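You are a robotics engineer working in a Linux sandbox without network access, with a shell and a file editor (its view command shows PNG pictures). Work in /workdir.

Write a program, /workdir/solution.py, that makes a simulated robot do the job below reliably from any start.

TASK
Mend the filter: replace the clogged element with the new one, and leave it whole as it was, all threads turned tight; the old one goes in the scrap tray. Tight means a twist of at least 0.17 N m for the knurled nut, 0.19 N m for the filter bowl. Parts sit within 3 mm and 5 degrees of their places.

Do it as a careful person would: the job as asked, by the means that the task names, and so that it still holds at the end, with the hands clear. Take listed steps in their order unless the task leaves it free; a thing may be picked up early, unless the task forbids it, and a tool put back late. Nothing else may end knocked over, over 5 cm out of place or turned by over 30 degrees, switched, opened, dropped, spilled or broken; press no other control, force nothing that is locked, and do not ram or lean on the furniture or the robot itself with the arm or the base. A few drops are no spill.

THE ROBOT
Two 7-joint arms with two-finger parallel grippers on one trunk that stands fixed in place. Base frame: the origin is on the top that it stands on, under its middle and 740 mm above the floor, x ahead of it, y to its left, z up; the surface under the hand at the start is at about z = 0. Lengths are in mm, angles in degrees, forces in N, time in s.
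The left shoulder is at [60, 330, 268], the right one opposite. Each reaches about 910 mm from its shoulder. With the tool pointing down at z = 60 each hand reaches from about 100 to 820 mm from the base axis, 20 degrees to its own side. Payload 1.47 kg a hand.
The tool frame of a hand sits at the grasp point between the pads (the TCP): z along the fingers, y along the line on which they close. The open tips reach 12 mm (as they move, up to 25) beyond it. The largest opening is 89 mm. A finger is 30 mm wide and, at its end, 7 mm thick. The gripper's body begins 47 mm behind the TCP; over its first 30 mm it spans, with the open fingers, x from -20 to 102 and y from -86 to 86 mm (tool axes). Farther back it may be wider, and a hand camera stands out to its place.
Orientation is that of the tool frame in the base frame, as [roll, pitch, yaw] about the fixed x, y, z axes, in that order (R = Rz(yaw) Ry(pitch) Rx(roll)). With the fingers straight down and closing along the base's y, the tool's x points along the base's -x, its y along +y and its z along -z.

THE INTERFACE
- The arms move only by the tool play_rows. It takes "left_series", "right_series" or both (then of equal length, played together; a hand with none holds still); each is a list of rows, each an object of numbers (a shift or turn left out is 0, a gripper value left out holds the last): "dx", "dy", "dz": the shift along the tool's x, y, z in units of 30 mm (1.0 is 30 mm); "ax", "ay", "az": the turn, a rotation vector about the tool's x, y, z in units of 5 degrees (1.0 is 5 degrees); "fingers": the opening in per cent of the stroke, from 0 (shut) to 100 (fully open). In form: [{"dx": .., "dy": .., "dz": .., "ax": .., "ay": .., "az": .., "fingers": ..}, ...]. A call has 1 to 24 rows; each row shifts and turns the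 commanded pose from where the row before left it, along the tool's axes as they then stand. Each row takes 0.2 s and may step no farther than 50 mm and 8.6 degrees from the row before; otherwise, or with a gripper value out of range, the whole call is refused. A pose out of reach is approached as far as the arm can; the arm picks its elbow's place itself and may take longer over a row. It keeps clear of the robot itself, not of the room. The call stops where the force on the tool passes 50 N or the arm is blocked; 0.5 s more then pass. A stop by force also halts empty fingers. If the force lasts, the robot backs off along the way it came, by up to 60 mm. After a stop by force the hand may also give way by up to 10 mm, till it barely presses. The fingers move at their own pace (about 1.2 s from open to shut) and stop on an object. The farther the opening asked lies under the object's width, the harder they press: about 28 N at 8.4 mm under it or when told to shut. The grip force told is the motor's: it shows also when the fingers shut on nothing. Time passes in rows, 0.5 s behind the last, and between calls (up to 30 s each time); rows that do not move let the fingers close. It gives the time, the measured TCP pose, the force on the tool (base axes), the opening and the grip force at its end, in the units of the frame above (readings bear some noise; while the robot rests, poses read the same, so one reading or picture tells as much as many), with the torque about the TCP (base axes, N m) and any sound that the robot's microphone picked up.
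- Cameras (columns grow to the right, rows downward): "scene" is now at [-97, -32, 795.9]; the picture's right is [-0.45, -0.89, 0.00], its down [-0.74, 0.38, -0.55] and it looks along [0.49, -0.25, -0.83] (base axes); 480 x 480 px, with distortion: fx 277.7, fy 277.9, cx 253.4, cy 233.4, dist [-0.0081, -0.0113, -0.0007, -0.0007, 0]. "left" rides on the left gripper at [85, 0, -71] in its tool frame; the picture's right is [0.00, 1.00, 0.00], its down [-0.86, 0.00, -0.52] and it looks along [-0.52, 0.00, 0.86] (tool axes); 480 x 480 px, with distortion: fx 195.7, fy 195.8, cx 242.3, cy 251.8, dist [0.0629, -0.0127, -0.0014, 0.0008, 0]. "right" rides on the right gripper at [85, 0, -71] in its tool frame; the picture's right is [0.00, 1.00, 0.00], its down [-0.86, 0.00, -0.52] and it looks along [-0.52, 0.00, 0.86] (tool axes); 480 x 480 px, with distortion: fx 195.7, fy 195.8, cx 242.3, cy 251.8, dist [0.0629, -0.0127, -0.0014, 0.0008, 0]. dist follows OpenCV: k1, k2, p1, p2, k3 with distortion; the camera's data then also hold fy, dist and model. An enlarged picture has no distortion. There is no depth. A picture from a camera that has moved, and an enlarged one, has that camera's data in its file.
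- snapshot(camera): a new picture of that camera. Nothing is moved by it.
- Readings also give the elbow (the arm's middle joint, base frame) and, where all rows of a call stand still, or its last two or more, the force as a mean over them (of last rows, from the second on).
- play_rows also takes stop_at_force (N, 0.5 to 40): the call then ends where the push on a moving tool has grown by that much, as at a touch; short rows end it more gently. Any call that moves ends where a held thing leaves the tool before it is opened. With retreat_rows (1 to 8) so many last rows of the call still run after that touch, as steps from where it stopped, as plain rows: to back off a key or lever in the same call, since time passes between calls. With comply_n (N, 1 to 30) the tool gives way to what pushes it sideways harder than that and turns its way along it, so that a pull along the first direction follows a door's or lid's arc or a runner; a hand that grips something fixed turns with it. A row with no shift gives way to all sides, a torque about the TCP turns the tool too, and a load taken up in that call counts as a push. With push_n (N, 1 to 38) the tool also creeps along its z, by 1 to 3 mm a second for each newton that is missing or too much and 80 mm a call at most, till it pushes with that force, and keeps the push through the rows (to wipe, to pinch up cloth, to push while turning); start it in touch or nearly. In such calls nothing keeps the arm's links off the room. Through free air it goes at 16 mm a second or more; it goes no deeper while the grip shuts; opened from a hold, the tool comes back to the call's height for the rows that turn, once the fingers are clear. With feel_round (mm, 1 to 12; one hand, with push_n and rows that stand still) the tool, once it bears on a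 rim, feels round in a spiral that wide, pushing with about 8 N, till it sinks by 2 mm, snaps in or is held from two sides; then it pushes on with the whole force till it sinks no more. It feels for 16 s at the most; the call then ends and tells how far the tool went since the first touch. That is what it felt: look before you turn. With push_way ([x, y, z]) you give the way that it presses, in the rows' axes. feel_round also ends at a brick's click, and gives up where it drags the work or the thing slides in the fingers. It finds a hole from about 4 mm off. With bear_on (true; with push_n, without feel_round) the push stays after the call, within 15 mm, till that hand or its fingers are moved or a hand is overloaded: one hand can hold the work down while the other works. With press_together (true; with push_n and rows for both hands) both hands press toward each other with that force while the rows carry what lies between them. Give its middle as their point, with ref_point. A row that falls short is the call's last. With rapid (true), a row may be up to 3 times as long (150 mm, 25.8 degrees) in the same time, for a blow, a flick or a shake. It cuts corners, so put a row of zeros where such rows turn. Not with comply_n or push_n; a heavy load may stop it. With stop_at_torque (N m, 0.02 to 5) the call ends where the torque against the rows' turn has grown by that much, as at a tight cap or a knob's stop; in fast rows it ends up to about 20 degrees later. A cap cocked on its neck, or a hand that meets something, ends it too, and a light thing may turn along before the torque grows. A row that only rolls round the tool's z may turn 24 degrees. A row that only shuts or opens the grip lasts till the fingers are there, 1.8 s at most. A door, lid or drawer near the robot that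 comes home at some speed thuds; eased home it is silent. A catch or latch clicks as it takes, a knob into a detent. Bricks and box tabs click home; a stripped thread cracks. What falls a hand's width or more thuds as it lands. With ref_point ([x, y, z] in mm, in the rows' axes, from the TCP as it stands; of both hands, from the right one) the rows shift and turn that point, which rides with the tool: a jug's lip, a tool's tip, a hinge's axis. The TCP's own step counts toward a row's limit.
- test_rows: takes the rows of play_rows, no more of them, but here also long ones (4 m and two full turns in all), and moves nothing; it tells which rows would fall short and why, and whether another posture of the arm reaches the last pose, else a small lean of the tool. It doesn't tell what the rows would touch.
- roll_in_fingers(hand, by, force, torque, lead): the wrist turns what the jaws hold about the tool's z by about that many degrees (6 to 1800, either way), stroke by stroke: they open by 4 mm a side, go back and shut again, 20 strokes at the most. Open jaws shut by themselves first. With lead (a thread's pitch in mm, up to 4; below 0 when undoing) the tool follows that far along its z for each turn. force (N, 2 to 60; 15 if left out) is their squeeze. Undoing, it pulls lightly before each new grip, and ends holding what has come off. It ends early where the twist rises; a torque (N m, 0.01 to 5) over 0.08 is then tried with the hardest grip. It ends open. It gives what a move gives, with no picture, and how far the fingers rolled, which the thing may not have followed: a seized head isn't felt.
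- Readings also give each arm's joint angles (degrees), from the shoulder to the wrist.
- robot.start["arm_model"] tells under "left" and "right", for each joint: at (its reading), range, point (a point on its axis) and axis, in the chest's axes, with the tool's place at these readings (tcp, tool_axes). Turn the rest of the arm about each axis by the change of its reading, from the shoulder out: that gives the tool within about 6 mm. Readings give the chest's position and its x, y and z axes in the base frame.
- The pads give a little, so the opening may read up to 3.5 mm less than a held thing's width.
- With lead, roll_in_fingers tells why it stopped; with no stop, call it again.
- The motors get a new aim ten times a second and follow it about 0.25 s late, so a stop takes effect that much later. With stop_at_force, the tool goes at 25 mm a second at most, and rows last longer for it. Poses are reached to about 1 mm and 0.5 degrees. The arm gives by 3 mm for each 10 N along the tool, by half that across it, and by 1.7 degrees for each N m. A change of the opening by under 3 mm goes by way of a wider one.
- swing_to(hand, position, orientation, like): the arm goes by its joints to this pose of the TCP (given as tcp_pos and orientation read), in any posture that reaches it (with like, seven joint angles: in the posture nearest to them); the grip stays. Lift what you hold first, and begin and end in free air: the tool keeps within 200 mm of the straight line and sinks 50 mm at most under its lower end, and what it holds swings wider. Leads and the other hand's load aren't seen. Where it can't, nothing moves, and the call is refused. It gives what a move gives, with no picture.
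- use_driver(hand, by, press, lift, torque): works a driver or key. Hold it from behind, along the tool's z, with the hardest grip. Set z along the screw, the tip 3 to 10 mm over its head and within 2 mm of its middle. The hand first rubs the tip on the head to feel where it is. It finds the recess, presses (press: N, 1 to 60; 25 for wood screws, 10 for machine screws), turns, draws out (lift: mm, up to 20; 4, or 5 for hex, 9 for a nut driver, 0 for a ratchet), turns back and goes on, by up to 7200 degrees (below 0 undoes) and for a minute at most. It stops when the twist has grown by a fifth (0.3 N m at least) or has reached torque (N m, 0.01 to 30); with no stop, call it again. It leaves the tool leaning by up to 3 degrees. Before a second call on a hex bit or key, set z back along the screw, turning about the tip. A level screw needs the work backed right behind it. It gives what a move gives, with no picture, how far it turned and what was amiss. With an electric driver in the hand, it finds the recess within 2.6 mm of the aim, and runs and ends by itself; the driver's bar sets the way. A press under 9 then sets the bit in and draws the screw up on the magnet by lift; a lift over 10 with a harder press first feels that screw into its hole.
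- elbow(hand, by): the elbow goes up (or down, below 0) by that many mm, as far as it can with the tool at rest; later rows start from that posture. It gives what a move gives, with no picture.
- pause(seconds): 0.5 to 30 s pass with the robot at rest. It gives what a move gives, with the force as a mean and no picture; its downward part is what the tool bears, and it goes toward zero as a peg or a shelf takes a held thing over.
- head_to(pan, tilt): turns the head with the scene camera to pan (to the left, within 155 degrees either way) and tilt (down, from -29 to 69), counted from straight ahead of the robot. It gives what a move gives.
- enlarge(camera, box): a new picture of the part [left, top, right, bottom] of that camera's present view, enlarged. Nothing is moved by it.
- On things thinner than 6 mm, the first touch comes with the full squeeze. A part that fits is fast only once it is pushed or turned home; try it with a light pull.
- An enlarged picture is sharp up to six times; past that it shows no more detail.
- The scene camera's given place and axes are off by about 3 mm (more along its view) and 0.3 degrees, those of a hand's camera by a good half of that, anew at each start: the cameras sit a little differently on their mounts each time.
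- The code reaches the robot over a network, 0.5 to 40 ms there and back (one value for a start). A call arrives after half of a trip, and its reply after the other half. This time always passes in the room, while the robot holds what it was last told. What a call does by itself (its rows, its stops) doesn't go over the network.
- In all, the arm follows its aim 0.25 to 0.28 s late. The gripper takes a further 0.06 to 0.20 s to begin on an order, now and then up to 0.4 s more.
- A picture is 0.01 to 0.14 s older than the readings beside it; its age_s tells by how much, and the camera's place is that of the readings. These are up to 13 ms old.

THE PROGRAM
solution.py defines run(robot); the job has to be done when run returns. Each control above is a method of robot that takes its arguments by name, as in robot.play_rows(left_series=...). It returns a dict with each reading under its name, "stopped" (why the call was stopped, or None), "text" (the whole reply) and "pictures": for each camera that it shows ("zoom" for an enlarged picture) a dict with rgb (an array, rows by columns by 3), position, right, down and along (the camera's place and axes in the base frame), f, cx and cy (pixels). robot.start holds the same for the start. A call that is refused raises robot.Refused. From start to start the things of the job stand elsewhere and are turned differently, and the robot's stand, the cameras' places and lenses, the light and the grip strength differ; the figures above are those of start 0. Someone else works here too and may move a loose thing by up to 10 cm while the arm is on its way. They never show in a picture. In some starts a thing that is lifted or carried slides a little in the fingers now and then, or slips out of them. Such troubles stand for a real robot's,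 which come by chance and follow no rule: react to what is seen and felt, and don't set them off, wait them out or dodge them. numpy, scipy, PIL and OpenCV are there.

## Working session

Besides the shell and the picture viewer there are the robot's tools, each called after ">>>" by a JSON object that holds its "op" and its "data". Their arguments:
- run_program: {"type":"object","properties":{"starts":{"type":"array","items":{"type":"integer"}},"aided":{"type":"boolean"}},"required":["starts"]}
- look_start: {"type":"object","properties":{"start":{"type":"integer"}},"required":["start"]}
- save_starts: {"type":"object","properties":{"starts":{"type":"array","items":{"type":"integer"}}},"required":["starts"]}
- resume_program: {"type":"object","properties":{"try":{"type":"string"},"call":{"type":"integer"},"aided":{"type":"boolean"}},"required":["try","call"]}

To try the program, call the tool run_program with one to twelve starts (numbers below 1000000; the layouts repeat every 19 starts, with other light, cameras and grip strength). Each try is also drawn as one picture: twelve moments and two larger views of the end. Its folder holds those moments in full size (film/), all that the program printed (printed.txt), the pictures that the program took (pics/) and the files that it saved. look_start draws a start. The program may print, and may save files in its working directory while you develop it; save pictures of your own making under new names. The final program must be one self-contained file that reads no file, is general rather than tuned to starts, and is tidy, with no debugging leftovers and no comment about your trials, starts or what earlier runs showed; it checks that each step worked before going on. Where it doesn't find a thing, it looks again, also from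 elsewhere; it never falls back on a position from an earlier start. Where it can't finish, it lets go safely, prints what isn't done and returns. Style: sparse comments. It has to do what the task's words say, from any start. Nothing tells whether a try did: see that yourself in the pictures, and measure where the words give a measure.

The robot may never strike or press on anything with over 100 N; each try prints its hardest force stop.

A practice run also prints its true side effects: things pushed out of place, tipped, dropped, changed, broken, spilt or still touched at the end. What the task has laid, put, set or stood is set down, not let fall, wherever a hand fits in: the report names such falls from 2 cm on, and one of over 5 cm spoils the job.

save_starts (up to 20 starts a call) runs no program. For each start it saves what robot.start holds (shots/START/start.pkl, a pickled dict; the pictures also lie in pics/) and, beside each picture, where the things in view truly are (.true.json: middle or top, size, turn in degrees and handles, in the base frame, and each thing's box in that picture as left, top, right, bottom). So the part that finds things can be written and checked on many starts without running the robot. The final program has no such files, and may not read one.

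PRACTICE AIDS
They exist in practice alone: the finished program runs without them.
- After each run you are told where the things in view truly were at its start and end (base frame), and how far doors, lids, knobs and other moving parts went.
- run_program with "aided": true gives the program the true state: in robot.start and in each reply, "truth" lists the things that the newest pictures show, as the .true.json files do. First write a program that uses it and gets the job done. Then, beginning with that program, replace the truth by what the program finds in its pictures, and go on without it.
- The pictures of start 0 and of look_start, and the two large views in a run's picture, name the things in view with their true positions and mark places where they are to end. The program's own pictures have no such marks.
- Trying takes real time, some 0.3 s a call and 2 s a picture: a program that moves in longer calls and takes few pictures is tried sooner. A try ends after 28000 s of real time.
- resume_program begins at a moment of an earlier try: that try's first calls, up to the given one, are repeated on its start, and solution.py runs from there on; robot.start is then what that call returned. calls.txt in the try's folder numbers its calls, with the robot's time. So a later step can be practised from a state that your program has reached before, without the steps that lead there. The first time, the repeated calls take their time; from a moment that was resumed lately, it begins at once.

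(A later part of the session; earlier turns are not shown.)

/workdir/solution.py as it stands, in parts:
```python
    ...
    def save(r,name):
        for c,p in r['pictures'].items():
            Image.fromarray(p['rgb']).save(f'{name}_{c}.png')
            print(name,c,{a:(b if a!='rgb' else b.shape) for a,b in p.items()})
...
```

```bash
cd /workdir; ls -R runs/002_start0; cat runs/002_start0/calls.txt; cat > mont.py <<'E'
import sys
from PIL import Image, ImageDraw
out=sys.argv[1]; cols=int(sys.argv[2]); fs=sys.argv[3:]
S=480
rows=(len(fs)+cols-1)//cols
W=Image.new('RGB',(S*cols,S*rows))
for i,f in enumerate(fs):
    im=Image.open(f).convert('RGB').resize((S,S))
    ImageDraw.Draw(im).text((3,3),'/'.join(f.split('/')[-3:])[-50:],fill=(255,255,0))
    W.paste(im,(S*(i%cols),S*(i//cols)))
W.save(out)
E
cd runs/002_start0; python3 ../../mont.py ../../pics/m.png 3 $(find . -name 'leaf*png' | sort) $(find . -name 'filt*png')
```

```text
runs/002_start0:
a_right.png
b_right.png
bz_zoom.png
c_right.png
calls.txt
cz_zoom.png
film
film.png
filt_zoom.png
leaf2_zoom.png
leaf_zoom.png
leafl2_zoom.png
leafl3_zoom.png
leafl_zoom.png
pics
printed.txt
solution.py

runs/002_start0/film:
00_0s.png
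01_0s.png
02_0s.png
03_5s.png
04_5s.png
05_5s.png
06_5s.png
07_5s.png
08_5s.png
09_8s.png
10_8s.png
11_8s.png

runs/002_start0/pics:
000_left.json
000_left.png
000_right.json
000_right.png
000_scene.json
000_scene.png
001_zoom.json
001_zoom.png
002_zoom.json
002_zoom.png
003_zoom.json
003_zoom.png
004_zoom.json
004_zoom.png
005_zoom.json
005_zoom.png
009_right.json
009_right.png
011_right.json
011_right.png
012_zoom.json
012_zoom.png
014_right.json
014_right.png
015_zoom.json
015_zoom.png
016_zoom.json
016_zoom.png
1 0.1 s enlarge
2 0.2 s enlarge
3 0.4 s enlarge
4 0.6 s enlarge
5 0.8 s enlarge
6 2.9 s play_rows
7 5.0 s play_rows
8 5.0 s snapshot
9 6.5 s play_rows
10 6.5 s snapshot
11 6.8 s enlarge
12 8.1 s play_rows
13 8.1 s snapshot
14 8.3 s enlarge
15 8.5 s enlarge
```

View /workdir/pics/m.png

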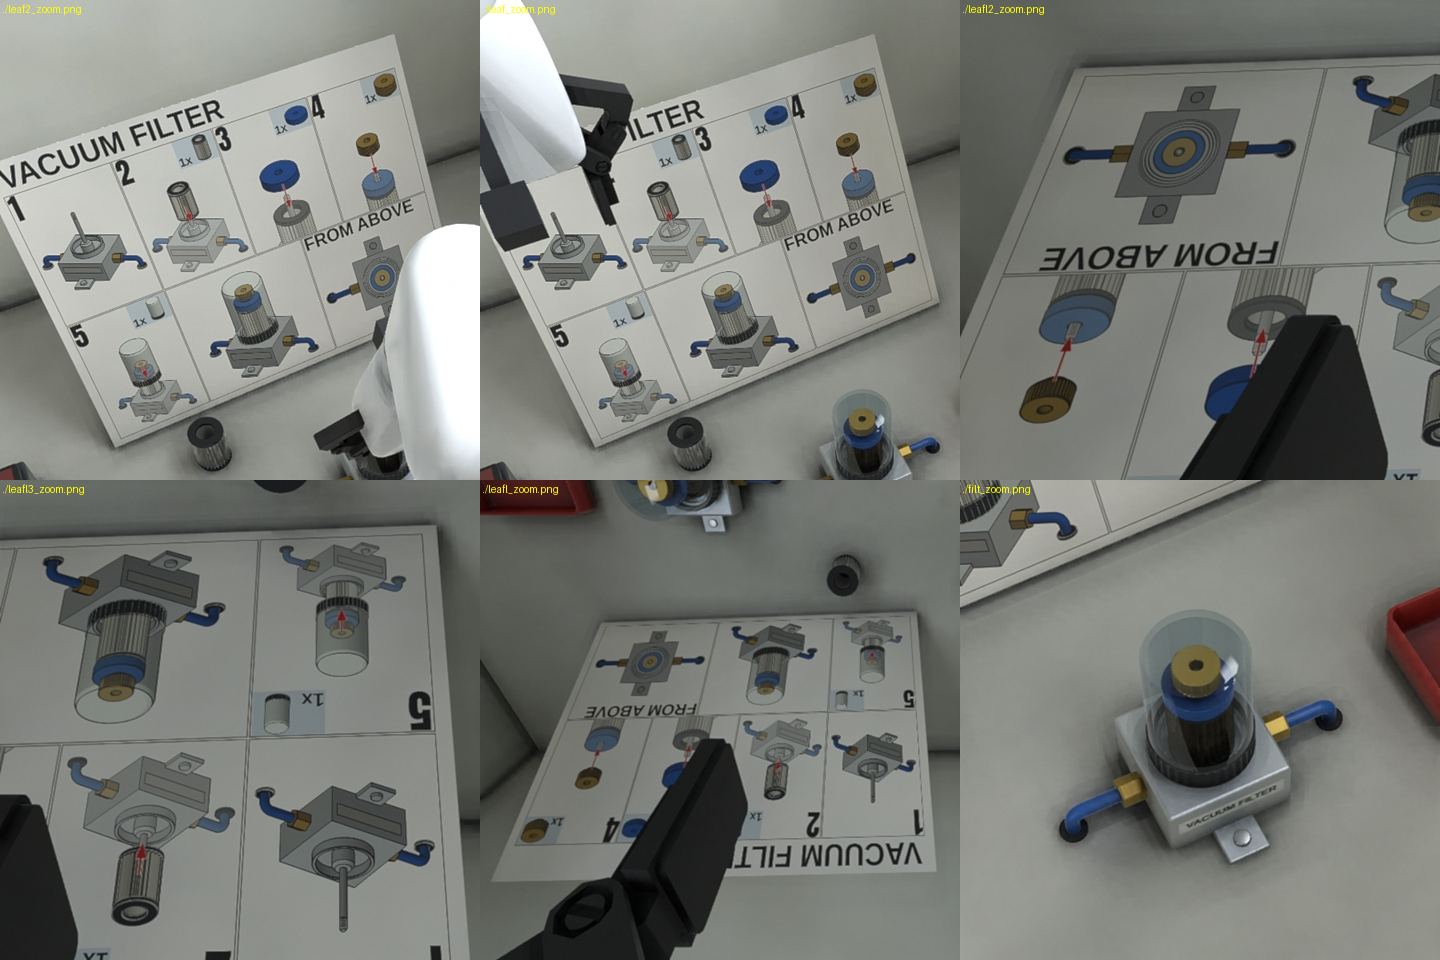

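```bash
cd /workdir/runs/002_start0; python3 ../../mont.py ../../pics/m.png 3 a_right.png b_right.png bz_zoom.png c_right.png cz_zoom.png film/11_8s.png; grep -v '^left\|^chest' printed.txt | head -80 | cut -c1-250
```

```text
leaf zoom {'position': array([-97. , -32. , 795.9]), 'right': array([-0.453 , -0.8915,  0.    ]), 'down': array([-0.7423,  0.3771, -0.5539]), 'along': array([ 0.4938, -0.2509, -0.8326]), 'f': 884.6, 'cx': 426.7, 'cy': 426.7, 'age_s': 0.101, 'rgb': (4
leafl zoom {'position': array([307.4,  -6.5, 464.5]), 'right': array([1.e-04, 1.e+00, 1.e-04]), 'down': array([ 8.554e-01, -2.000e-04,  5.180e-01]), 'along': array([ 0.518 ,  0.    , -0.8554]), 'f': 371.5, 'cx': 404.5, 'cy': 189.2, 'age_s': 0.085, 'r
leafl2 zoom {'position': array([307.4,  -6.5, 464.5]), 'right': array([3.e-04, 1.e+00, 1.e-04]), 'down': array([ 8.555e-01, -4.000e-04,  5.179e-01]), 'along': array([ 5.179e-01, -1.000e-04, -8.555e-01]), 'f': 792.2, 'cx': 719.1, 'cy': 167.4, 'age_s':
leafl3 zoom {'position': array([307.3,  -6.5, 464.5]), 'right': array([4.e-04, 1.e+00, 0.e+00]), 'down': array([ 8.555e-01, -4.000e-04,  5.179e-01]), 'along': array([ 5.179e-01, -2.000e-04, -8.555e-01]), 'f': 789.6, 'cx': 368.1, 'cy': 167.5, 'age_s':
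filt zoom {'position': array([-97. , -32. , 795.9]), 'right': array([-0.453 , -0.8915,  0.    ]), 'down': array([-0.7423,  0.3771, -0.5539]), 'along': array([ 0.4938, -0.2509, -0.8326]), 'f': 1664.6, 'cx': 320.2, 'cy': 200.2, 'age_s': 0.094, 'rgb': (
time_s: 2.9
right_tcp_pos: [327.8, -458.4, 394.1]
right_orientation: [180.0, 0.0, -180.0]
right_contact_force: [0.1, 0.0, 0.1]
right_wrist_torque: [0.0, 0.0, 0.0]
right_opening: 88.8
right_finger_force: 0.1
right_joint angles: [-48.4, -34.6, 14.6, 119.3, 8.3, 94.5, 144.4]
right_elbow: [-15.7, -227.7, 539.8]
head pan, tilt: [-26.9, 56.4]
dict_keys(['stopped', 'text', 'time_s', 'left_tcp_pos', 'left_orientation', 'left_contact_force', 'left_wrist_torque', 'left_opening', 'left_finger_force', 'left_joint angles', 'left_elbow', 'right_tcp_pos', 'right_orientation', 'right_contact_force'
time_s: 5.0
right_tcp_pos: [335.0, -203.3, 299.1]
right_orientation: [-179.7, 0.0, 180.0]
right_contact_force: [0.3, -0.3, 0.4]
right_wrist_torque: [-0.01, 0.05, 0.0]
right_opening: 88.8
right_finger_force: 0.1
right_joint angles: [-45.7, -58.4, 44.1, 133.1, 36.3, 95.0, 165.0]
right_elbow: [-72.0, -139.5, 455.0]
right joints allow a turn about the tool's z of: [50.0, -360.0]
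head pan, tilt: [-26.9, 56.4]
dict_keys(['stopped', 'text', 'time_s', 'left_tcp_pos', 'left_orientation', 'left_contact_force', 'left_wrist_torque', 'left_opening', 'left_finger_force', 'left_joint angles', 'left_elbow', 'right_tcp_pos', 'right_orientation', 'right_contact_force'
a right {'position': array([ 250.2, -202.3,  369.3]), 'right': array([ 0.001 ,  1.    , -0.0038]), 'down': array([0.8554, 0.0011, 0.5179]), 'along': array([ 0.5179, -0.0038, -0.8554]), 'f': 195.7, 'cx': 242.3, 'cy': 251.8, 'fy': 195.8, 'dist': array(
time_s: 6.5
right_tcp_pos: [334.8, -205.9, 170.2]
right_orientation: [179.6, -0.3, -180.0]
right_contact_force: [0.2, 0.1, -0.1]
right_wrist_torque: [0.02, -0.04, -0.02]
right_opening: 88.8
right_finger_force: 0.1
right_joint angles: [-43.5, -59.9, 58.1, 150.3, 49.0, 78.3, 161.9]
right_elbow: [-81.6, -133.0, 441.9]
right joints allow a turn about the tool's z of: [10.0, -360.0]
head pan, tilt: [-26.9, 56.4]
dict_keys(['stopped', 'text', 'time_s', 'left_tcp_pos', 'left_orientation', 'left_contact_force', 'left_wrist_torque', 'left_opening', 'left_finger_force', 'left_joint angles', 'left_elbow', 'right_tcp_pos', 'right_orientation', 'right_contact_force'
b right {'position': array([ 250.1, -206.2,  240.7]), 'right': array([-2.0e-04,  1.0e+00,  7.4e-03]), 'down': array([ 0.8575, -0.0036,  0.5145]), 'along': array([ 0.5146,  0.0066, -0.8575]), 'f': 195.7, 'cx': 242.3, 'cy': 251.8, 'fy': 195.8, 'dist': 
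bz zoom {'position': array([ 250. , -206.1,  240.8]), 'right': array([-2.0e-04,  1.0e+00,  7.4e-03]), 'down': array([ 0.8565, -0.0036,  0.5161]), 'along': array([ 0.5161,  0.0065, -0.8565]), 'f': 593.7, 'cx': 246.9, 'cy': 391.7, 'age_s': 0.073, 'rgb'
time_s: 8.1
right_tcp_pos: [279.0, -205.7, 170.6]
right_orientation: [-180.0, 17.8, -180.0]
right_contact_force: [-0.1, 0.0, 0.9]
right_wrist_torque: [0.01, 0.0, 0.0]
right_opening: 88.8
right_finger_force: 0.1
right_joint angles: [-15.6, -89.0, 52.2, 170.0, 54.9, 77.5, 172.1]
right_elbow: [-212.4, -213.7, 307.6]
right hand out of reach, approached as far as the arm can: row 3 (row 3: the arm would meet the robot's body; short by 8.0 mm and 3.0 degrees)
right joints allow a turn about the tool's z of: [10.0, -360.0]
head pan, tilt: [-26.9, 56.4]
dict_keys(['stopped', 'text', 'time_s', 'left_tcp_pos', 'left_orientation', 'left_contact_force', 'left_wrist_torque', 'left_opening', 'left_finger_force', 'left_joint angles', 'left_elbow', 'right_tcp_pos', 'right_orientation', 'right_contact_force'
c right {'position': array([ 176.1, -205.3,  211.4]), 'right': array([-2.e-04,  1.e+00,  2.e-04]), 'down': array([6.561e-01, 1.000e-04, 7.546e-01]), 'along': array([ 7.546e-01,  3.000e-04, -6.561e-01]), 'f': 195.7, 'cx': 242.3, 'cy': 251.8, 'fy': 195
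cz zoom {'position': array([ 176.3, -205.3,  211.3]), 'right': array([1.e-04, 1.e+00, 1.e-03]), 'down': array([ 0.6554, -0.0008,  0.7552]), 'along': array([ 7.552e-01,  6.000e-04, -6.554e-01]), 'f': 476.8, 'cx': 245.6, 'cy': 266.9, 'age_s': 0.078, 'r
leaf2 zoom {'position': array([-97. , -32. , 795.9]), 'right': array([-0.453 , -0.8915,  0.    ]), 'down': array([-0.7423,  0.3771, -0.5539]), 'along': array([ 0.4938, -0.2509, -0.8326]), 'f': 884.6, 'cx': 426.7, 'cy': 426.7, 'age_s': 0.099, 'rgb': (
```

View /workdir/pics/m.png

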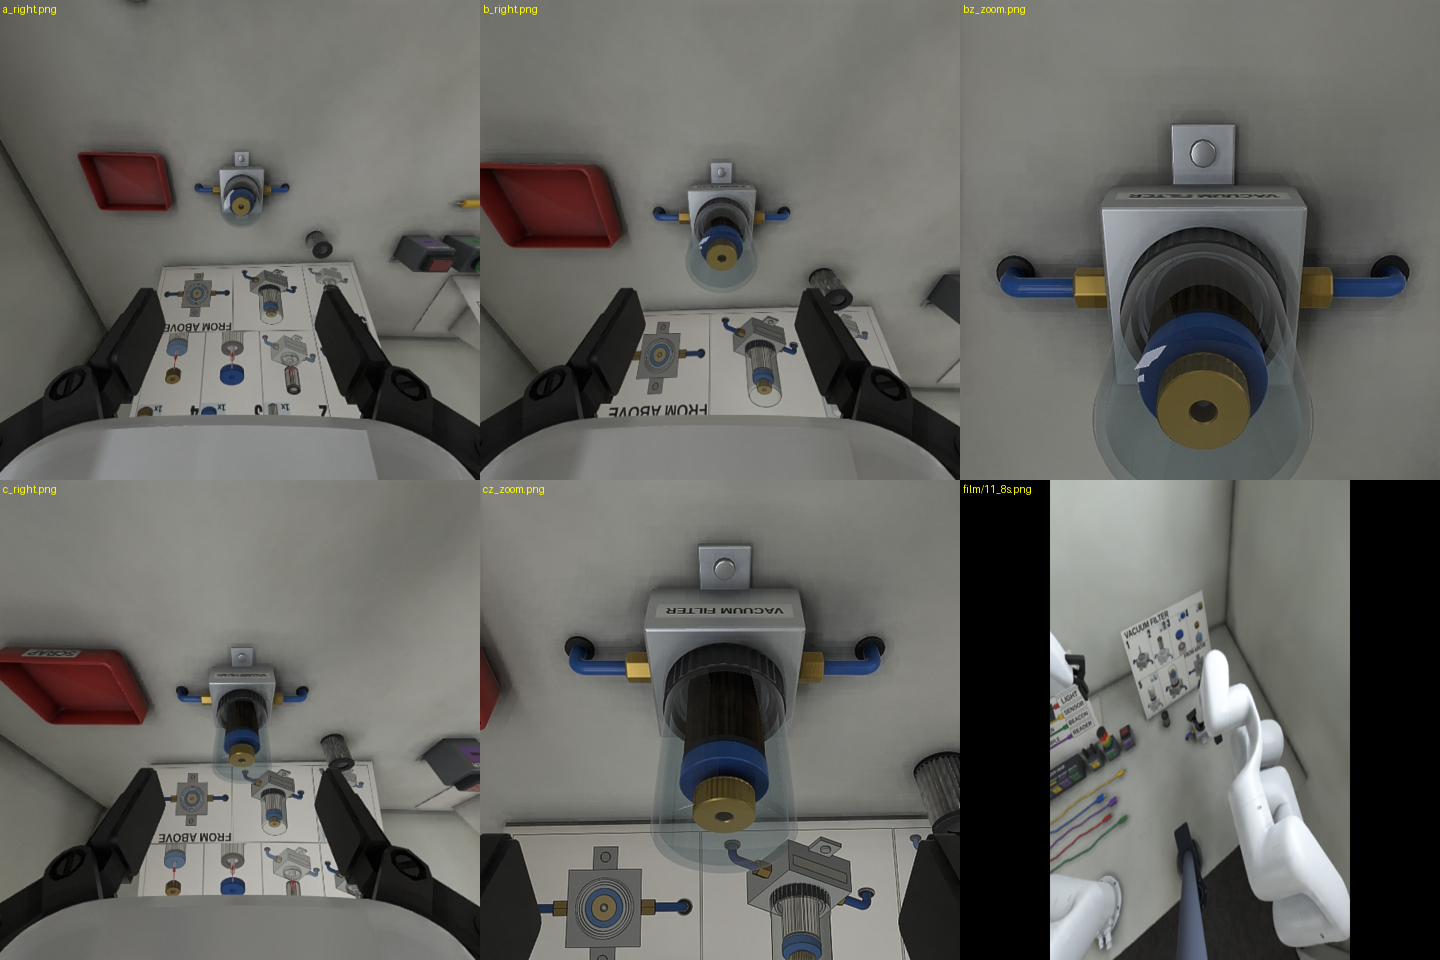

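View /workdir/runs/002_start0/film.png

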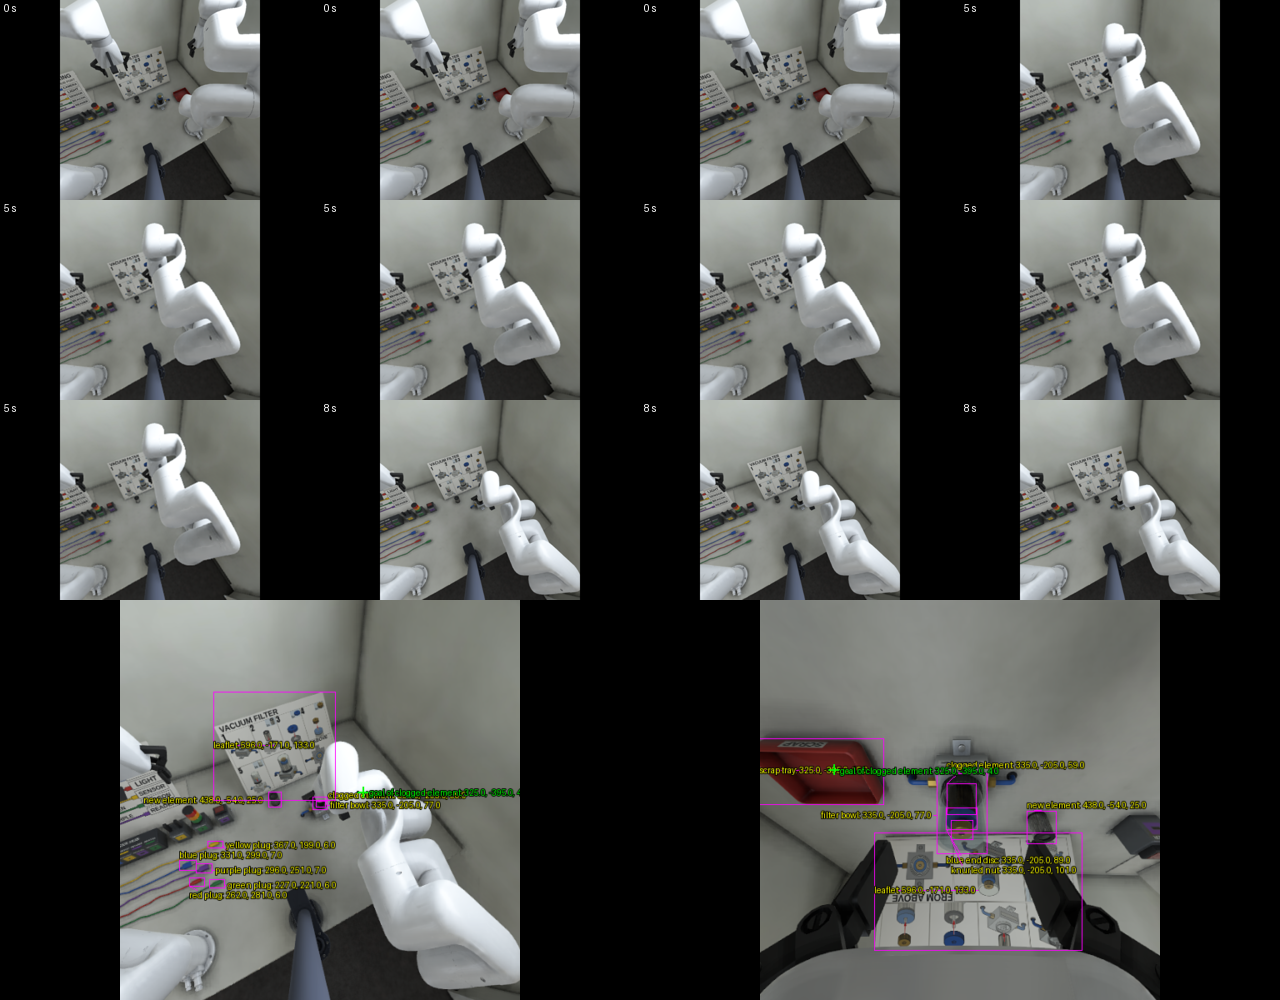

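```bash
cd /workdir; cat > lib0.py <<'E'
import numpy as np, pickle
from scipy.spatial.transform import Rotation as Rot
from PIL import Image
def pose(r,h):
    return np.array(r[h+'_tcp_pos'],float), Rot.from_euler('xyz',r[h+'_orientation'],degrees=True)
def down(az): return Rot.from_euler('xyz',[180,0,az],degrees=True)
class B:
    def __init__(s,robot):
        s.robot=robot; s.r=robot.start; s.cmd={h:pose(s.r,h) for h in('left','right')}; s.n=0
    def call(s,name,h='right',full=False,**kw):
        r=getattr(s.robot,name)(**kw); s.n+=1
        if h+'_tcp_pos' in r:
            s.r=r
            known=('time_s','left_','right_','chest','head pan')
            extra=[l for l in r['text'].split('\n') if not l.startswith(known)]
            print(s.n,name,'t',r['time_s'],r[h+'_tcp_pos'],r[h+'_orientation'],'F',r[h+'_contact_force'],'T',r[h+'_wrist_torque'],'o',r[h+'_opening'],r[h+'_finger_force'],'q',r[h+'_joint angles'],'|',r['stopped'],extra)
        else: print(s.n,name,r['text'][:600])
        return r
    def rows(s,h,p,R,step=35,turn=8,fing=None):
        p0,R0=s.cmd[h]; p=np.array(p,float)
        rv=(R0.inv()*R).as_rotvec(degrees=True)
        n=int(max(1,np.ceil(np.linalg.norm(p-p0)/step),np.ceil(np.linalg.norm(rv)/turn)))
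        rows=[]
        for i in range(n):
            Ri=R0*Rot.from_rotvec(rv*i/n,degrees=True)
            d=Ri.inv().apply((p-p0)/n)/30; a=rv/n/5
            rows.append(dict(dx=d[0],dy=d[1],dz=d[2],ax=a[0],ay=a[1],az=a[2]))
        if fing is not None: rows[0]['fingers']=fing
        return rows
    def move(s,h,p,R=None,step=35,turn=8,fing=None,**kw):
        if R is None: R=s.cmd[h][1]
        rows=s.rows(h,p,R,step,turn,fing)
        for i in range(0,len(rows),24):
            r=s.call('play_rows',h,**{h+'_series':rows[i:i+24]},**kw)
            if r['stopped']: s.sync(h); return r
        s.cmd[h]=(np.array(p,float),R)
        return r
    def sync(s,h): s.cmd[h]=pose(s.r,h)
    def grip(s,h,f): return s.call('play_rows',h,**{h+'_series':[dict(fingers=f)]})
    def save(s,r,name):
        for c,p in r['pictures'].items():
            Image.fromarray(p['rgb']).save(f'{name}.png')
        pickle.dump(r,open(name+'.pkl','wb'))
    def snap(s,c,name,box=None):
        r=s.robot.snapshot(camera=c) if box is None else s.robot.enlarge(camera=c,box=box); s.n+=1
        s.save(r,name)
        print(s.n,'pic',name,[(t['name'],t.get('centre'),t.get('yaw'),t.get('tilt')) for t in r.get('truth',{'things':[]})['things']] if isinstance(r.get('truth'),dict) else [(t['name'],t.get('centre'),t.get('yaw'),t.get('tilt')) for t in r.get('truth',[]) if 'plug' not in t['name'] and 'leaf' not in t['name'] and 'tray' not in t['name']])
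        return r
E
cat > exp.py <<'E'
def run(robot):
    b=B(robot); h='right'
    print(robot.start['truth'][:1])
    b.move('left',[350,200,393])
    b.move(h,[335,-205,330],down(90))
    b.call('pause',seconds=1)
    b.move(h,[335,-205,170],down(90))
    b.call('pause',seconds=1)
    b.call('pause',seconds=1)
    b.snap(h,'z90',[182,190,302,310])
    b.move(h,[335,-205,170],down(0))
    b.call('pause',seconds=1)
    b.snap(h,'z0',[182,190,302,310])
    b.move(h,[335,-205,170],down(-90))
    b.call('pause',seconds=1)
    b.snap(h,'zm90',[182,190,302,310])
    b.move(h,[335,-205,170],down(24))
    b.move(h,[335,-205,105],down(24),step=20)
    b.call('pause',seconds=1)
    b.snap(h,'pre')
    b.grip(h,0)
    b.call('pause',seconds=1)
    b.snap(h,'gripped')
    r=b.call('roll_in_fingers',hand=h,by=-1080,force=30,lead=-2)
    print(r['text'])
    b.snap(h,'rolled')
    b.snap('scene','rolled_s')
E
cat lib0.py exp.py > solution.py
```

```text
(no output)
```

>>> {"op": "run_program", "data": {"starts": [0], "aided": true}}

```text
start 0: the program ran to its end; ended at 28 s after 23 calls; force stops 0; side effects: none; picture: runs/003_start0/film.png
truly, at the start (base frame, mm): new element middle [438.0, -54.0, 25.0], turned 176.0 degrees; blue end disc middle [335.0, -205.0, 89.0], turned -90.0 degrees; knurled nut middle [335.0, -205.0, 101.0], turned -90.0 degrees; filter bowl middle [335.0, -205.0, 77.0], turned -90.0 degrees; clogged element middle [335.0, -205.0, 59.0], turned -90.0 degrees; scrap tray top [325.0, -395.0, 4.0], turned -90.0 degrees; scrap tray middle [325.0, -395.0, 15.0], turned -90.0 degrees; leaflet middle [596.0, -171.0, 133.0], turned -88.0 degrees; yellow plug middle [367.0, 199.0, 6.0], turned -180.0 degrees
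truly, at the end (base frame, mm): new element middle [438.0, -54.0, 25.0], turned 176.0 degrees; blue end disc middle [335.0, -205.0, 89.0], turned -90.0 degrees; knurled nut middle [335.0, -205.0, 101.0], turned -90.0 degrees; filter bowl middle [335.0, -205.0, 77.0], turned -90.0 degrees; clogged element middle [335.0, -205.0, 59.0], turned -90.0 degrees; scrap tray top [325.0, -395.0, 4.0], turned -90.0 degrees; scrap tray middle [325.0, -395.0, 15.0], turned -90.0 degrees; leaflet middle [596.0, -171.0, 133.0], turned -88.0 degrees; yellow plug middle [367.0, 199.0, 6.0], turned -180.0 degrees; purple plug middle [296.0, 251.0, 7.0], turned -180.0 degrees; blue plug middle [331.0, 299.0, 7.0], turned -180.0 degrees; red plug middle [262.0, 281.0, 6.0], turned 180.0 degrees; green plug middle [227.0, 221.0, 6.0], turned 180.0 degrees
 -205.0, 77.0], -90.0, 0), ('clogged element', [335.0, -205.0, 59.0], -90.0, 0)]
18 play_rows t 23.6 [334.0, -254.0, 255.5] [179.9, 0.0, -138.5] F [0.3, -0.3, 0.6] T [-0.03, 0.01, -0.02] o 0.2 20.3 q [-88.6, -98.6, 42.7, 137.2, 57.3, 127.2, 85.2] | None ["right joints allow a turn about the tool's z of: [100.0, -110.0]"]
19 pause t 25.2 [334.0, -254.0, 255.5] [179.9, 0.0, -138.5] F [0.2, 0.3, -1.1] T [-0.02, -0.02, 0.03] o 0.2 20.8 q [-88.6, -98.6, 42.7, 137.2, 57.3, 127.2, 85.2] | None []
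20 pic gripped [('new element', [438.0, -54.0, 25.0], 176.0, 0), ('blue end disc', [335.0, -205.0, 89.0], -90.0, 0), ('knurled nut', [335.0, -205.0, 101.0], -90.0, 0), ('filter bowl', [335.0, -205.0, 77.0], -90.0, 0), ('clogged element', [335.0, -205.0, 59.0], -90.0, 0)]
21 roll_in_fingers t 27.4 [334.0, -254.0, 255.5] [179.9, 0.0, -138.5] F [-0.1, -0.1, -0.1] T [-0.02, -0.03, 0.0] o 0.2 20.6 q [-88.6, -98.6, 42.7, 137.2, 57.3, 127.2, 85.2] | the jaws are shut, and hold nothing ['fingers rolled: 0.0', 'strokes: 0', 'stopped: the jaws are shut, and hold nothing']
time_s: 27.4
left_tcp_pos: [349.1, 200.2, 392.8]
left_orientation: [180.0, 0.0, 180.0]
left_contact_force: [0.3, 0.2, -0.1]
left_mean force: [-0.21, -0.01, -0.14]
left_wrist_torque: [0.0, -0.02, -0.02]
left_opening: 88.6
left_finger_force: 0.1
left_joint angles: [31.7, -29.6, -5.2, 117.2, -2.6, 92.3, -152.9]
left_elbow: [-24.4, 385.1, 549.7]
right_tcp_pos: [334.0, -254.0, 255.5]
right_orientation: [179.9, 0.0, -138.5]
right_contact_force: [-0.1, -0.1, -0.1]
right_mean force: [-0.05, -0.09, -0.03]
right_wrist_torque: [-0.02, -0.03, 0.0]
right_opening: 0.2
right_finger_force: 20.6
right_joint angles: [-88.6, -98.6, 42.7, 137.2, 57.3, 127.2, 85.2]
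right_elbow: [91.1, -33.1, 262.8]
chest position: [-0.1, 0.1, 267.9]
chest axes: [[1.0, 0.0, 0.0], [0.0, 1.0, 0.0], [0.0, 0.0, 1.0]]
head pan, tilt: [-26.9, 56.4]
fingers rolled: 0.0
strokes: 0
stopped: the jaws are shut, and hold nothing
22 pic rolled [('new element', [438.0, -54.0, 25.0], 176.0, 0), ('blue end disc', [335.0, -205.0, 89.0], -90.0, 0), ('knurled nut', [335.0, -205.0, 101.0], -90.0, 0), ('filter bowl', [335.0, -205.0, 77.0], -90.0, 0), ('clogged element', [335.0, -205.0, 59.0], -90.0, 0)]
23 pic rolled_s [('new element', [438.0, -54.0, 25.0], 176.0, 0), ('blue end disc', [335.0, -205.0, 89.0], -90.0, 0), ('knurled nut', [335.0, -205.0, 101.0], -90.0, 0), ('filter bowl', [335.0, -205.0, 77.0], -90.0, 0), ('clogged element', [335.0, -205.0, 59.0], -90.0, 0)]
```

```bash
cd /workdir/runs/003_start0; grep -v ' pic ' printed.txt | head -16 | cut -c1-520
```

```text
[{'name': 'new element', 'centre': [438.0, -54.0, 25.0], 'size': [36.0, 36.0, 50.0], 'yaw': 176.0, 'tilt': 0, 'foot_top_z': [0.0, 50.0]}]
1 play_rows t 2.0 [349.0, 200.2, 392.8] [-179.8, 0.0, -180.0] F [0.0, 0.9, -0.4] T [-0.05, -0.02, 0.0] o 88.6 0.0 q [31.7, -29.7, -5.2, 117.3, -2.5, 92.2, -153.0] | None ["left joints allow a turn about the tool's z of: [100.0, -360.0]"]
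2 play_rows t 4.7 [334.5, -253.3, 342.1] [179.9, 0.2, 107.2] F [0.2, 1.2, 0.0] T [-0.03, 0.03, 0.01] o 88.8 0.1 q [-122.5, -101.3, 20.3, 118.4, 52.2, 154.3, 175.4] | None ["right hand out of reach, approached as far as the arm can: row 10 (row 10: the arm would meet the robot's body; short by 7.0 mm and 2.0 degrees)", "right joints allow a turn about the tool's z of: [0.0, -360.0]"]
3 pause t 6.2 [334.2, -252.9, 342.4] [179.9, 0.1, 107.4] F [0.2, 0.6, 0.3] T [0.03, -0.03, -0.02] o 88.8 0.1 q [-122.5, -101.2, 20.3, 118.3, 52.2, 154.3, 175.3] | None []
4 play_rows t 6.9 [334.2, -253.0, 321.1] [179.9, 0.1, 107.4] F [0.6, 0.0, 0.3] T [0.05, 0.01, -0.02] o 88.8 0.0 q [-122.1, -105.2, 20.9, 122.1, 53.5, 154.5, 175.5] | None ["right hand out of reach, approached as far as the arm can: row 1 (row 1: the arm would meet the robot's body; short by 11.0 mm and 0.0 degrees)", "right joints allow a turn about the tool's z of: [0.0, -360.0]"]
5 pause t 8.4 [334.2, -253.0, 321.5] [179.9, 0.1, 107.4] F [0.7, 0.5, 0.1] T [0.01, 0.03, -0.02] o 88.8 0.1 q [-122.1, -105.1, 20.9, 122.0, 53.5, 154.5, 175.5] | None []
6 pause t 10.0 [334.2, -253.0, 321.5] [179.9, 0.1, 107.4] F [-0.2, -0.7, 0.5] T [0.04, -0.01, 0.0] o 88.8 0.0 q [-122.1, -105.1, 20.9, 122.0, 53.5, 154.5, 175.5] | None []
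8 play_rows t 10.9 [334.2, -253.0, 321.5] [179.9, 0.1, 107.4] F [-0.5, -0.2, -0.6] T [0.0, 0.0, 0.01] o 88.8 0.0 q [-122.1, -105.1, 20.9, 122.0, 53.5, 154.5, 175.5] | None ["right hand out of reach, approached as far as the arm can: row 1 (row 1: the arm would meet the robot's body; short by 0.0 mm and 8.0 degrees)", "right joints allow a turn about the tool's z of: [0.0, -360.0]"]
9 pause t 12.4 [334.2, -253.0, 321.5] [179.9, 0.1, 107.4] F [-0.6, -0.5, 0.3] T [0.0, 0.0, 0.0] o 88.8 0.1 q [-122.1, -105.1, 20.9, 122.0, 53.5, 154.5, 175.5] | None []
11 play_rows t 13.4 [334.2, -253.0, 321.5] [179.9, 0.1, 107.4] F [-0.7, 0.7, -0.2] T [0.02, 0.04, -0.03] o 88.8 0.0 q [-122.1, -105.1, 20.9, 122.0, 53.5, 154.5, 175.5] | None ["right hand out of reach, approached as far as the arm can: row 1 (row 1: the arm would meet the robot's body; short by 0.0 mm and 8.0 degrees)", "right joints allow a turn about the tool's z of: [0.0, -360.0]"]
12 pause t 14.9 [334.2, -253.0, 321.5] [179.9, 0.1, 107.4] F [-0.4, -0.7, 0.3] T [0.01, -0.02, -0.03] o 88.8 0.0 q [-122.1, -105.1, 20.9, 122.0, 53.5, 154.5, 175.5] | None []
14 play_rows t 18.7 [333.3, -254.1, 320.8] [-180.0, 0.1, -138.6] F [-0.4, -1.0, -1.1] T [-0.03, -0.02, 0.02] o 88.8 0.1 q [-91.2, -88.8, 37.1, 127.2, 50.6, 128.5, 85.3] | None ["right joints allow a turn about the tool's z of: [110.0, -360.0]"]
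15 play_rows t 20.0 [333.9, -253.8, 255.6] [179.9, 0.0, -138.5] F [0.6, 0.4, -0.2] T [-0.02, 0.03, 0.03] o 88.8 0.1 q [-88.6, -98.6, 42.7, 137.1, 57.3, 127.2, 85.2] | None ["right joints allow a turn about the tool's z of: [100.0, -110.0]"]
16 pause t 21.5 [334.0, -253.9, 255.6] [179.9, 0.0, -138.5] F [-0.4, 0.5, -0.6] T [-0.01, -0.01, 0.04] o 88.8 0.1 q [-88.6, -98.6, 42.7, 137.1, 57.3, 127.2, 85.2] | None []
18 play_rows t 23.6 [334.0, -254.0, 255.5] [179.9, 0.0, -138.5] F [0.3, -0.3, 0.6] T [-0.03, 0.01, -0.02] o 0.2 20.3 q [-88.6, -98.6, 42.7, 137.2, 57.3, 127.2, 85.2] | None ["right joints allow a turn about the tool's z of: [100.0, -110.0]"]
19 pause t 25.2 [334.0, -254.0, 255.5] [179.9, 0.0, -138.5] F [0.2, 0.3, -1.1] T [-0.02, -0.02, 0.03] o 0.2 20.8 q [-88.6, -98.6, 42.7, 137.2, 57.3, 127.2, 85.2] | None []
```

```bash
cd /workdir; cat > kin.py <<'E'
import numpy as np,pickle
from scipy.spatial.transform import Rotation as Rot
from scipy.optimize import least_squares
d=pickle.load(open('shots/0/start.pkl','rb'))
M=d['arm_model']; C=np.array(d['chest position'])
def fk(h,q,pts=False):
    m=M[h]; R=np.eye(3); t=np.zeros(3); P=[]
    for a,p,ax,qi in zip(m['at'],m['point'],m['axis'],q):
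        p=np.array(p); Ri=Rot.from_rotvec(np.array(ax)*(qi-a),degrees=True).as_matrix()
        P.append(R@p+t+C)
        t=R@(p-Ri@p)+t; R=R@Ri
    out=(R@np.array(m['tcp'])+t+C, R@np.array(m['tool_axes']).T)
    return out+(P,) if pts else out
def ik(h,p,yaw,q0=None):
    sh=np.array([60,330 if h=='left' else -330]); az=np.degrees(np.arctan2(p[1]-sh[1],p[0]-sh[0]))
    s=-1 if h=='left' else 1
    Rt=Rot.from_euler('xyz',[180,0,yaw],degrees=True).as_matrix()
    def f(x):
        q=[x[0],x[1],0,x[2],x[3],x[4],x[5]]
        a,R=fk(h,q); return np.r_[a-p,100*Rot.from_matrix(R@Rt.T).as_rotvec()]
    r=least_squares(f,[s*az,0,90,0,90,s*(az-yaw)])
    x=r.x; return np.array([x[0],x[1],0,x[2],x[3],x[4],x[5]]),r.cost
if __name__=='__main__':
    np.set_printoptions(precision=0,suppress=True)
    for h,sy in(('right',-330),('left',330)):
      for r in (100,150,200,250,300,400,500,600,700,730):
        for z in (20,100,200,300):
            q,c=ik(h,np.array([60+r,sy,z]),0)
            P=fk(h,q,True)[2]
            if h=='right' or r==300: print(h,r,z,q,round(c,2),P[3],P[4])
E
python3 kin.py
```

```text
right 100 20 [  -0. -106.    0.  203.   -0.   89.   -0.] 58.34 [-236. -330.  236.] [ 113. -330.  274.]
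right 100 100 [  -0. -229.    0.  214.   -0.  194.   -0.] 0.0 [ 245. -330.   35.] [  84. -330.  347.]
right 100 200 [  -0. -271.    0.  234.   -0.  217.   -0.] 0.0 [ 354. -330.  222.] [  84. -330.  447.]
right 100 300 [ -0. -80.   0. 153.  -0. 107.  -0.] 0.0 [-220. -330.  370.] [  84. -330.  547.]
right 150 20 [  -0. -148.    0.  212.   -0.  116.   -0.] 0.0 [-141. -330.   48.] [ 134. -330.  267.]
right 150 100 [  -0. -216.    0.  220.   -0.  176.   -0.] 0.0 [ 190. -330.    0.] [ 134. -330.  347.]
right 150 200 [ -0. -76.   0. 169.  -0.  87.  -0.] 0.0 [-212. -330.  388.] [ 134. -330.  447.]
right 150 300 [ -0. -69.   0. 151.  -0.  98.  -0.] 0.0 [-194. -330.  423.] [ 134. -330.  547.]
right 200 20 [ -0. -25.   0. 183.  -0.  22.  -0.] 0.0 [ -15. -330.  556.] [ 184. -330.  267.]
right 200 100 [ -0. -51.   0. 178.  -0.  53.  -0.] 0.0 [-136. -330.  492.] [ 184. -330.  347.]
right 200 200 [ -0. -60.   0. 165.  -0.  75.  -0.] 0.0 [-167. -330.  461.] [ 184. -330.  447.]
right 200 300 [ -0. -57.   0. 148.  -0.  90.  -0.] 0.0 [-159. -330.  470.] [ 184. -330.  547.]
right 250 20 [ -0. -12.   0. 173.   0.  19.  -0.] 0.0 [  49. -330.  565.] [ 234. -330.  267.]
right 250 100 [ -0. -34.   0. 170.  -0.  44.  -0.] 0.0 [ -59. -330.  541.] [ 234. -330.  347.]
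right 250 200 [ -0. -45.   0. 159.  -0.  67.  -0.] 0.0 [-111. -330.  512.] [ 234. -330.  447.]
right 250 300 [ -0. -46.   0. 143.  -0.  83.  -0.] 0.0 [-115. -330.  509.] [ 234. -330.  547.]
right 300 20 [ -0.  -3.   0. 164.  -0.  20.  -0.] 0.0 [  96. -330.  563.] [ 284. -330.  267.]
right 300 100 [ -0. -21.   0. 161.  -0.  40.  -0.] 0.0 [   5. -330.  561.] [ 284. -330.  347.]
right 300 200 [ -0. -33.   0. 151.  -0.  61.  -0.] 0.0 [ -54. -330.  543.] [ 284. -330.  447.]
right 300 300 [ -0. -35.   0. 137.  -0.  79.  -0.] 0.0 [ -67. -330.  537.] [ 284. -330.  547.]
right 400 20 [ -0.  11.   0. 144.  -0.  25.  -0.] 0.0 [ 169. -330.  545.] [ 384. -330.  267.]
right 400 100 [ -0.  -1.   0. 142.  -0.  39.  -0.] 0.0 [ 106. -330.  562.] [ 384. -330.  347.]
right 400 200 [ -0. -11.   0. 134.  -0.  57.  -0.] 0.0 [  54. -330.  566.] [ 384. -330.  447.]
right 400 300 [ -0. -15.   0. 121.  -0.  74.  -0.] 0.0 [  33. -330.  564.] [ 384. -330.  547.]
right 500 20 [ -0.  25.   0. 122.  -0.  33.  -0.] 0.0 [ 232. -330.  511.] [ 484. -330.  267.]
right 500 100 [ -0.  15.   0. 120.  -0.  45.  -0.] 0.0 [ 188. -330.  536.] [ 484. -330.  347.]
right 500 200 [ -0.   7.   0. 113.  -0.  60.  -0.] 0.0 [ 149. -330.  552.] [ 484. -330.  447.]
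right 500 300 [ -0.   4.   0. 100.  -0.  76.  -0.] 0.0 [ 133. -330.  556.] [ 484. -330.  547.]
right 600 20 [-0. 40.  0. 95. -0. 44. -0.] 0.0 [ 289. -330.  458.] [ 584. -330.  267.]
right 600 100 [-0. 33.  0. 94. -0. 54. -0.] 0.0 [ 262. -330.  487.] [ 584. -330.  347.]
right 600 200 [-0. 27.  0. 86. -0. 67. -0.] 0.0 [ 238. -330.  506.] [ 584. -330.  447.]
right 600 300 [-0. 26.  0. 71. -0. 83. -0.] 0.0 [ 235. -330.  509.] [ 584. -330.  547.]
right 700 20 [-0. 63.  0. 55. -0. 63. -0.] 0.0 [ 344. -330.  356.] [ 684. -330.  267.]
right 700 100 [-0. 57.  0. 51. -0. 71. -0.] 0.0 [ 335. -330.  382.] [ 684. -330.  347.]
right 700 200 [-0. 64.  0. 23. -0. 93. -0.] 0.01 [ 346. -330.  350.] [ 684. -330.  447.]
right 700 300 [-0. 56.  0. 23. -0. 95. -0.] 79.04 [ 331. -330.  390.] [ 652. -330.  534.]
right 730 20 [-0. 80.  0. 23. -0. 76. -0.] 1.96 [ 358. -330.  267.] [ 709. -330.  265.]
right 730 100 [-0. 73.  0. 23. -0. 82. -0.] 6.74 [ 356. -330.  303.] [ 704. -330.  344.]
right 730 200 [-0. 65.  0. 23. -0. 87. -0.] 56.27 [ 347. -330.  346.] [ 686. -330.  437.]
right 730 300 [-0. 57.  0. 23. -0. 88. -0.] 253.33 [ 334. -330.  385.] [ 657. -330.  522.]
left 300 20 [  0.  -3.   0. 164.  -0.  20.   0.] 0.0 [ 96. 330. 563.] [284. 330. 267.]
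left 300 100 [  0. -21.   0. 161.  -0.  40.   0.] 0.0 [  5. 330. 560.] [284. 330. 347.]
left 300 200 [  0. -33.   0. 151.  -0.  61.   0.] 0.0 [-54. 330. 543.] [284. 330. 447.]
left 300 300 [  0. -35.   0. 137.  -0.  79.   0.] 0.0 [-67. 330. 537.] [284. 330. 547.]
```

```bash
cd /workdir; cat > exp.py <<'E'
def run(robot):
    b=B(robot); h='right'
    b.move('left',[350,200,393])
    b.move(h,[335,-330,330],down(-90))
    b.move(h,[335,-205,250],down(0))
    b.call('pause',seconds=1)
    b.move(h,[335,-205,170],down(90))
    b.call('pause',seconds=1)
    b.call('pause',seconds=1)
    b.snap(h,'z90',[182,190,302,310])
    b.move(h,[335,-205,170],down(0))
    b.call('pause',seconds=1)
    b.snap(h,'z0',[182,190,302,310])
    b.move(h,[335,-205,170],down(-90))
    b.call('pause',seconds=1)
    b.snap(h,'zm90',[182,190,302,310])
    b.move(h,[335,-205,170],down(24))
    b.move(h,[335,-205,105],down(24),step=20)
    b.call('pause',seconds=1)
    b.snap(h,'pre')
    b.grip(h,0)
    b.call('pause',seconds=1)
    b.snap(h,'gripped')
    r=b.call('roll_in_fingers',hand=h,by=-1080,force=30,lead=-2)
    b.snap(h,'rolled')
    b.snap('scene','rolled_s')
E
cat lib0.py exp.py > solution.py
```

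```text
(no output)
```

>>> {"op": "run_program", "data": {"starts": [0], "aided": true}}

```text
start 0: the program ran to its end; ended at 109 s after 24 calls; force stops 0; side effects: none; picture: runs/004_start0/film.png
truly, at the start (base frame, mm): new element middle [438.0, -54.0, 25.0], turned 176.0 degrees; blue end disc middle [335.0, -205.0, 89.0], turned -90.0 degrees; knurled nut middle [335.0, -205.0, 101.0], turned -90.0 degrees; filter bowl middle [335.0, -205.0, 77.0], turned -90.0 degrees; clogged element middle [335.0, -205.0, 59.0], turned -90.0 degrees; scrap tray top [325.0, -395.0, 4.0], turned -90.0 degrees; scrap tray middle [325.0, -395.0, 15.0], turned -90.0 degrees; leaflet middle [596.0, -171.0, 133.0], turned -88.0 degrees; yellow plug middle [367.0, 199.0, 6.0], turned -180.0 degrees
truly, at the end (base frame, mm): new element middle [438.0, -54.0, 25.0], turned 176.0 degrees; blue end disc middle [335.0, -205.0, 89.0], turned -90.0 degrees; knurled nut middle [335.0, -205.0, 101.0], turned -90.0 degrees; filter bowl middle [335.0, -205.0, 82.0], turned 112.0 degrees; clogged element middle [335.0, -205.0, 59.0], turned -90.0 degrees; scrap tray top [325.0, -395.0, 4.0], turned -90.0 degrees; scrap tray middle [325.0, -395.0, 15.0], turned -90.0 degrees; leaflet middle [596.0, -171.0, 133.0], turned -88.0 degrees; yellow plug middle [367.0, 199.0, 6.0], turned -180.0 degrees; purple plug middle [296.0, 251.0, 7.0], turned -180.0 degrees; blue plug middle [331.0, 299.0, 7.0], turned -180.0 degrees; red plug middle [262.0, 281.0, 6.0], turned 180.0 degrees; green plug middle [227.0, 221.0, 6.0], turned 180.0 degrees
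urled nut', [335.0, -205.0, 101.0], -90.0, 0), ('filter bowl', [335.0, -205.0, 77.0], -90.0, 0), ('clogged element', [335.0, -205.0, 59.0], -90.0, 0)]
15 play_rows t 28.3 [335.4, -204.7, 169.7] [179.9, -0.1, 24.0] F [1.0, -0.1, -0.2] T [0.0, 0.01, 0.02] o 88.8 0.0 q [17.3, -29.9, 7.1, 154.5, 4.2, 55.1, -3.0] | None ["right joints allow a turn about the tool's z of: [220.0, -230.0]"]
16 play_rows t 29.7 [335.3, -205.2, 104.4] [179.9, -0.1, 23.8] F [0.3, -0.1, 1.0] T [-0.03, 0.0, 0.01] o 88.8 0.1 q [17.0, -21.2, 8.0, 160.3, 4.3, 40.7, -2.6] | None ["right joints allow a turn about the tool's z of: [220.0, -220.0]"]
17 pause t 31.2 [335.1, -205.2, 104.3] [179.9, -0.1, 23.8] F [-0.6, -0.1, -0.4] T [0.0, 0.0, -0.01] o 88.8 0.1 q [17.0, -21.3, 8.0, 160.4, 4.3, 40.6, -2.6] | None []
18 pic pre [('new element', [438.0, -54.0, 25.0], 176.0, 0), ('blue end disc', [335.0, -205.0, 89.0], -90.0, 0), ('knurled nut', [335.0, -205.0, 101.0], -90.0, 0), ('filter bowl', [335.0, -205.0, 77.0], -90.0, 0), ('clogged element', [335.0, -205.0, 59.0], -90.0, 0)]
19 play_rows t 33.4 [335.0, -204.9, 104.5] [179.9, -0.1, 23.8] F [-0.1, -0.1, 0.6] T [0.01, 0.01, -0.04] o 55.5 27.0 q [17.1, -21.3, 8.0, 160.4, 4.3, 40.7, -2.6] | None ["right joints allow a turn about the tool's z of: [220.0, -220.0]"]
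20 pause t 34.9 [335.0, -204.9, 104.5] [179.9, -0.1, 23.8] F [-0.3, 0.1, 0.3] T [0.02, 0.01, -0.02] o 55.5 27.5 q [17.1, -21.3, 8.0, 160.4, 4.3, 40.7, -2.6] | None []
21 pic gripped [('new element', [438.0, -54.0, 25.0], 176.0, 0), ('blue end disc', [335.0, -205.0, 89.0], -90.0, 0), ('knurled nut', [335.0, -205.0, 101.0], -90.0, 0), ('filter bowl', [335.0, -205.0, 77.0], -90.0, 0), ('clogged element', [335.0, -205.0, 59.0], -90.0, 0)]
22 roll_in_fingers t 109.0 [334.6, -205.4, 110.3] [179.9, 0.2, -135.8] F [-0.2, -0.6, -0.6] T [-0.01, 0.01, 0.05] o 69.6 0.0 q [70.1, -31.7, -48.7, 158.6, -31.8, 48.1, -175.7] | None ['fingers rolled: -921.0', 'strokes: 7']
23 pic rolled [('new element', [438.0, -54.0, 25.0], 176.0, 0), ('blue end disc', [335.0, -205.0, 89.0], -90.0, 0), ('knurled nut', [335.0, -205.0, 101.0], -90.0, 0), ('filter bowl', [335.0, -205.0, 82.0], 112.0, 0), ('clogged element', [335.0, -205.0, 59.0], -90.0, 0)]
24 pic rolled_s [('new element', [438.0, -54.0, 25.0], 176.0, 0), ('blue end disc', [335.0, -205.0, 89.0], -90.0, 0), ('knurled nut', [335.0, -205.0, 101.0], -90.0, 0), ('filter bowl', [335.0, -205.0, 82.0], 112.0, 0), ('clogged element', [335.0, -205.0, 59.0], -90.0, 0)]
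```

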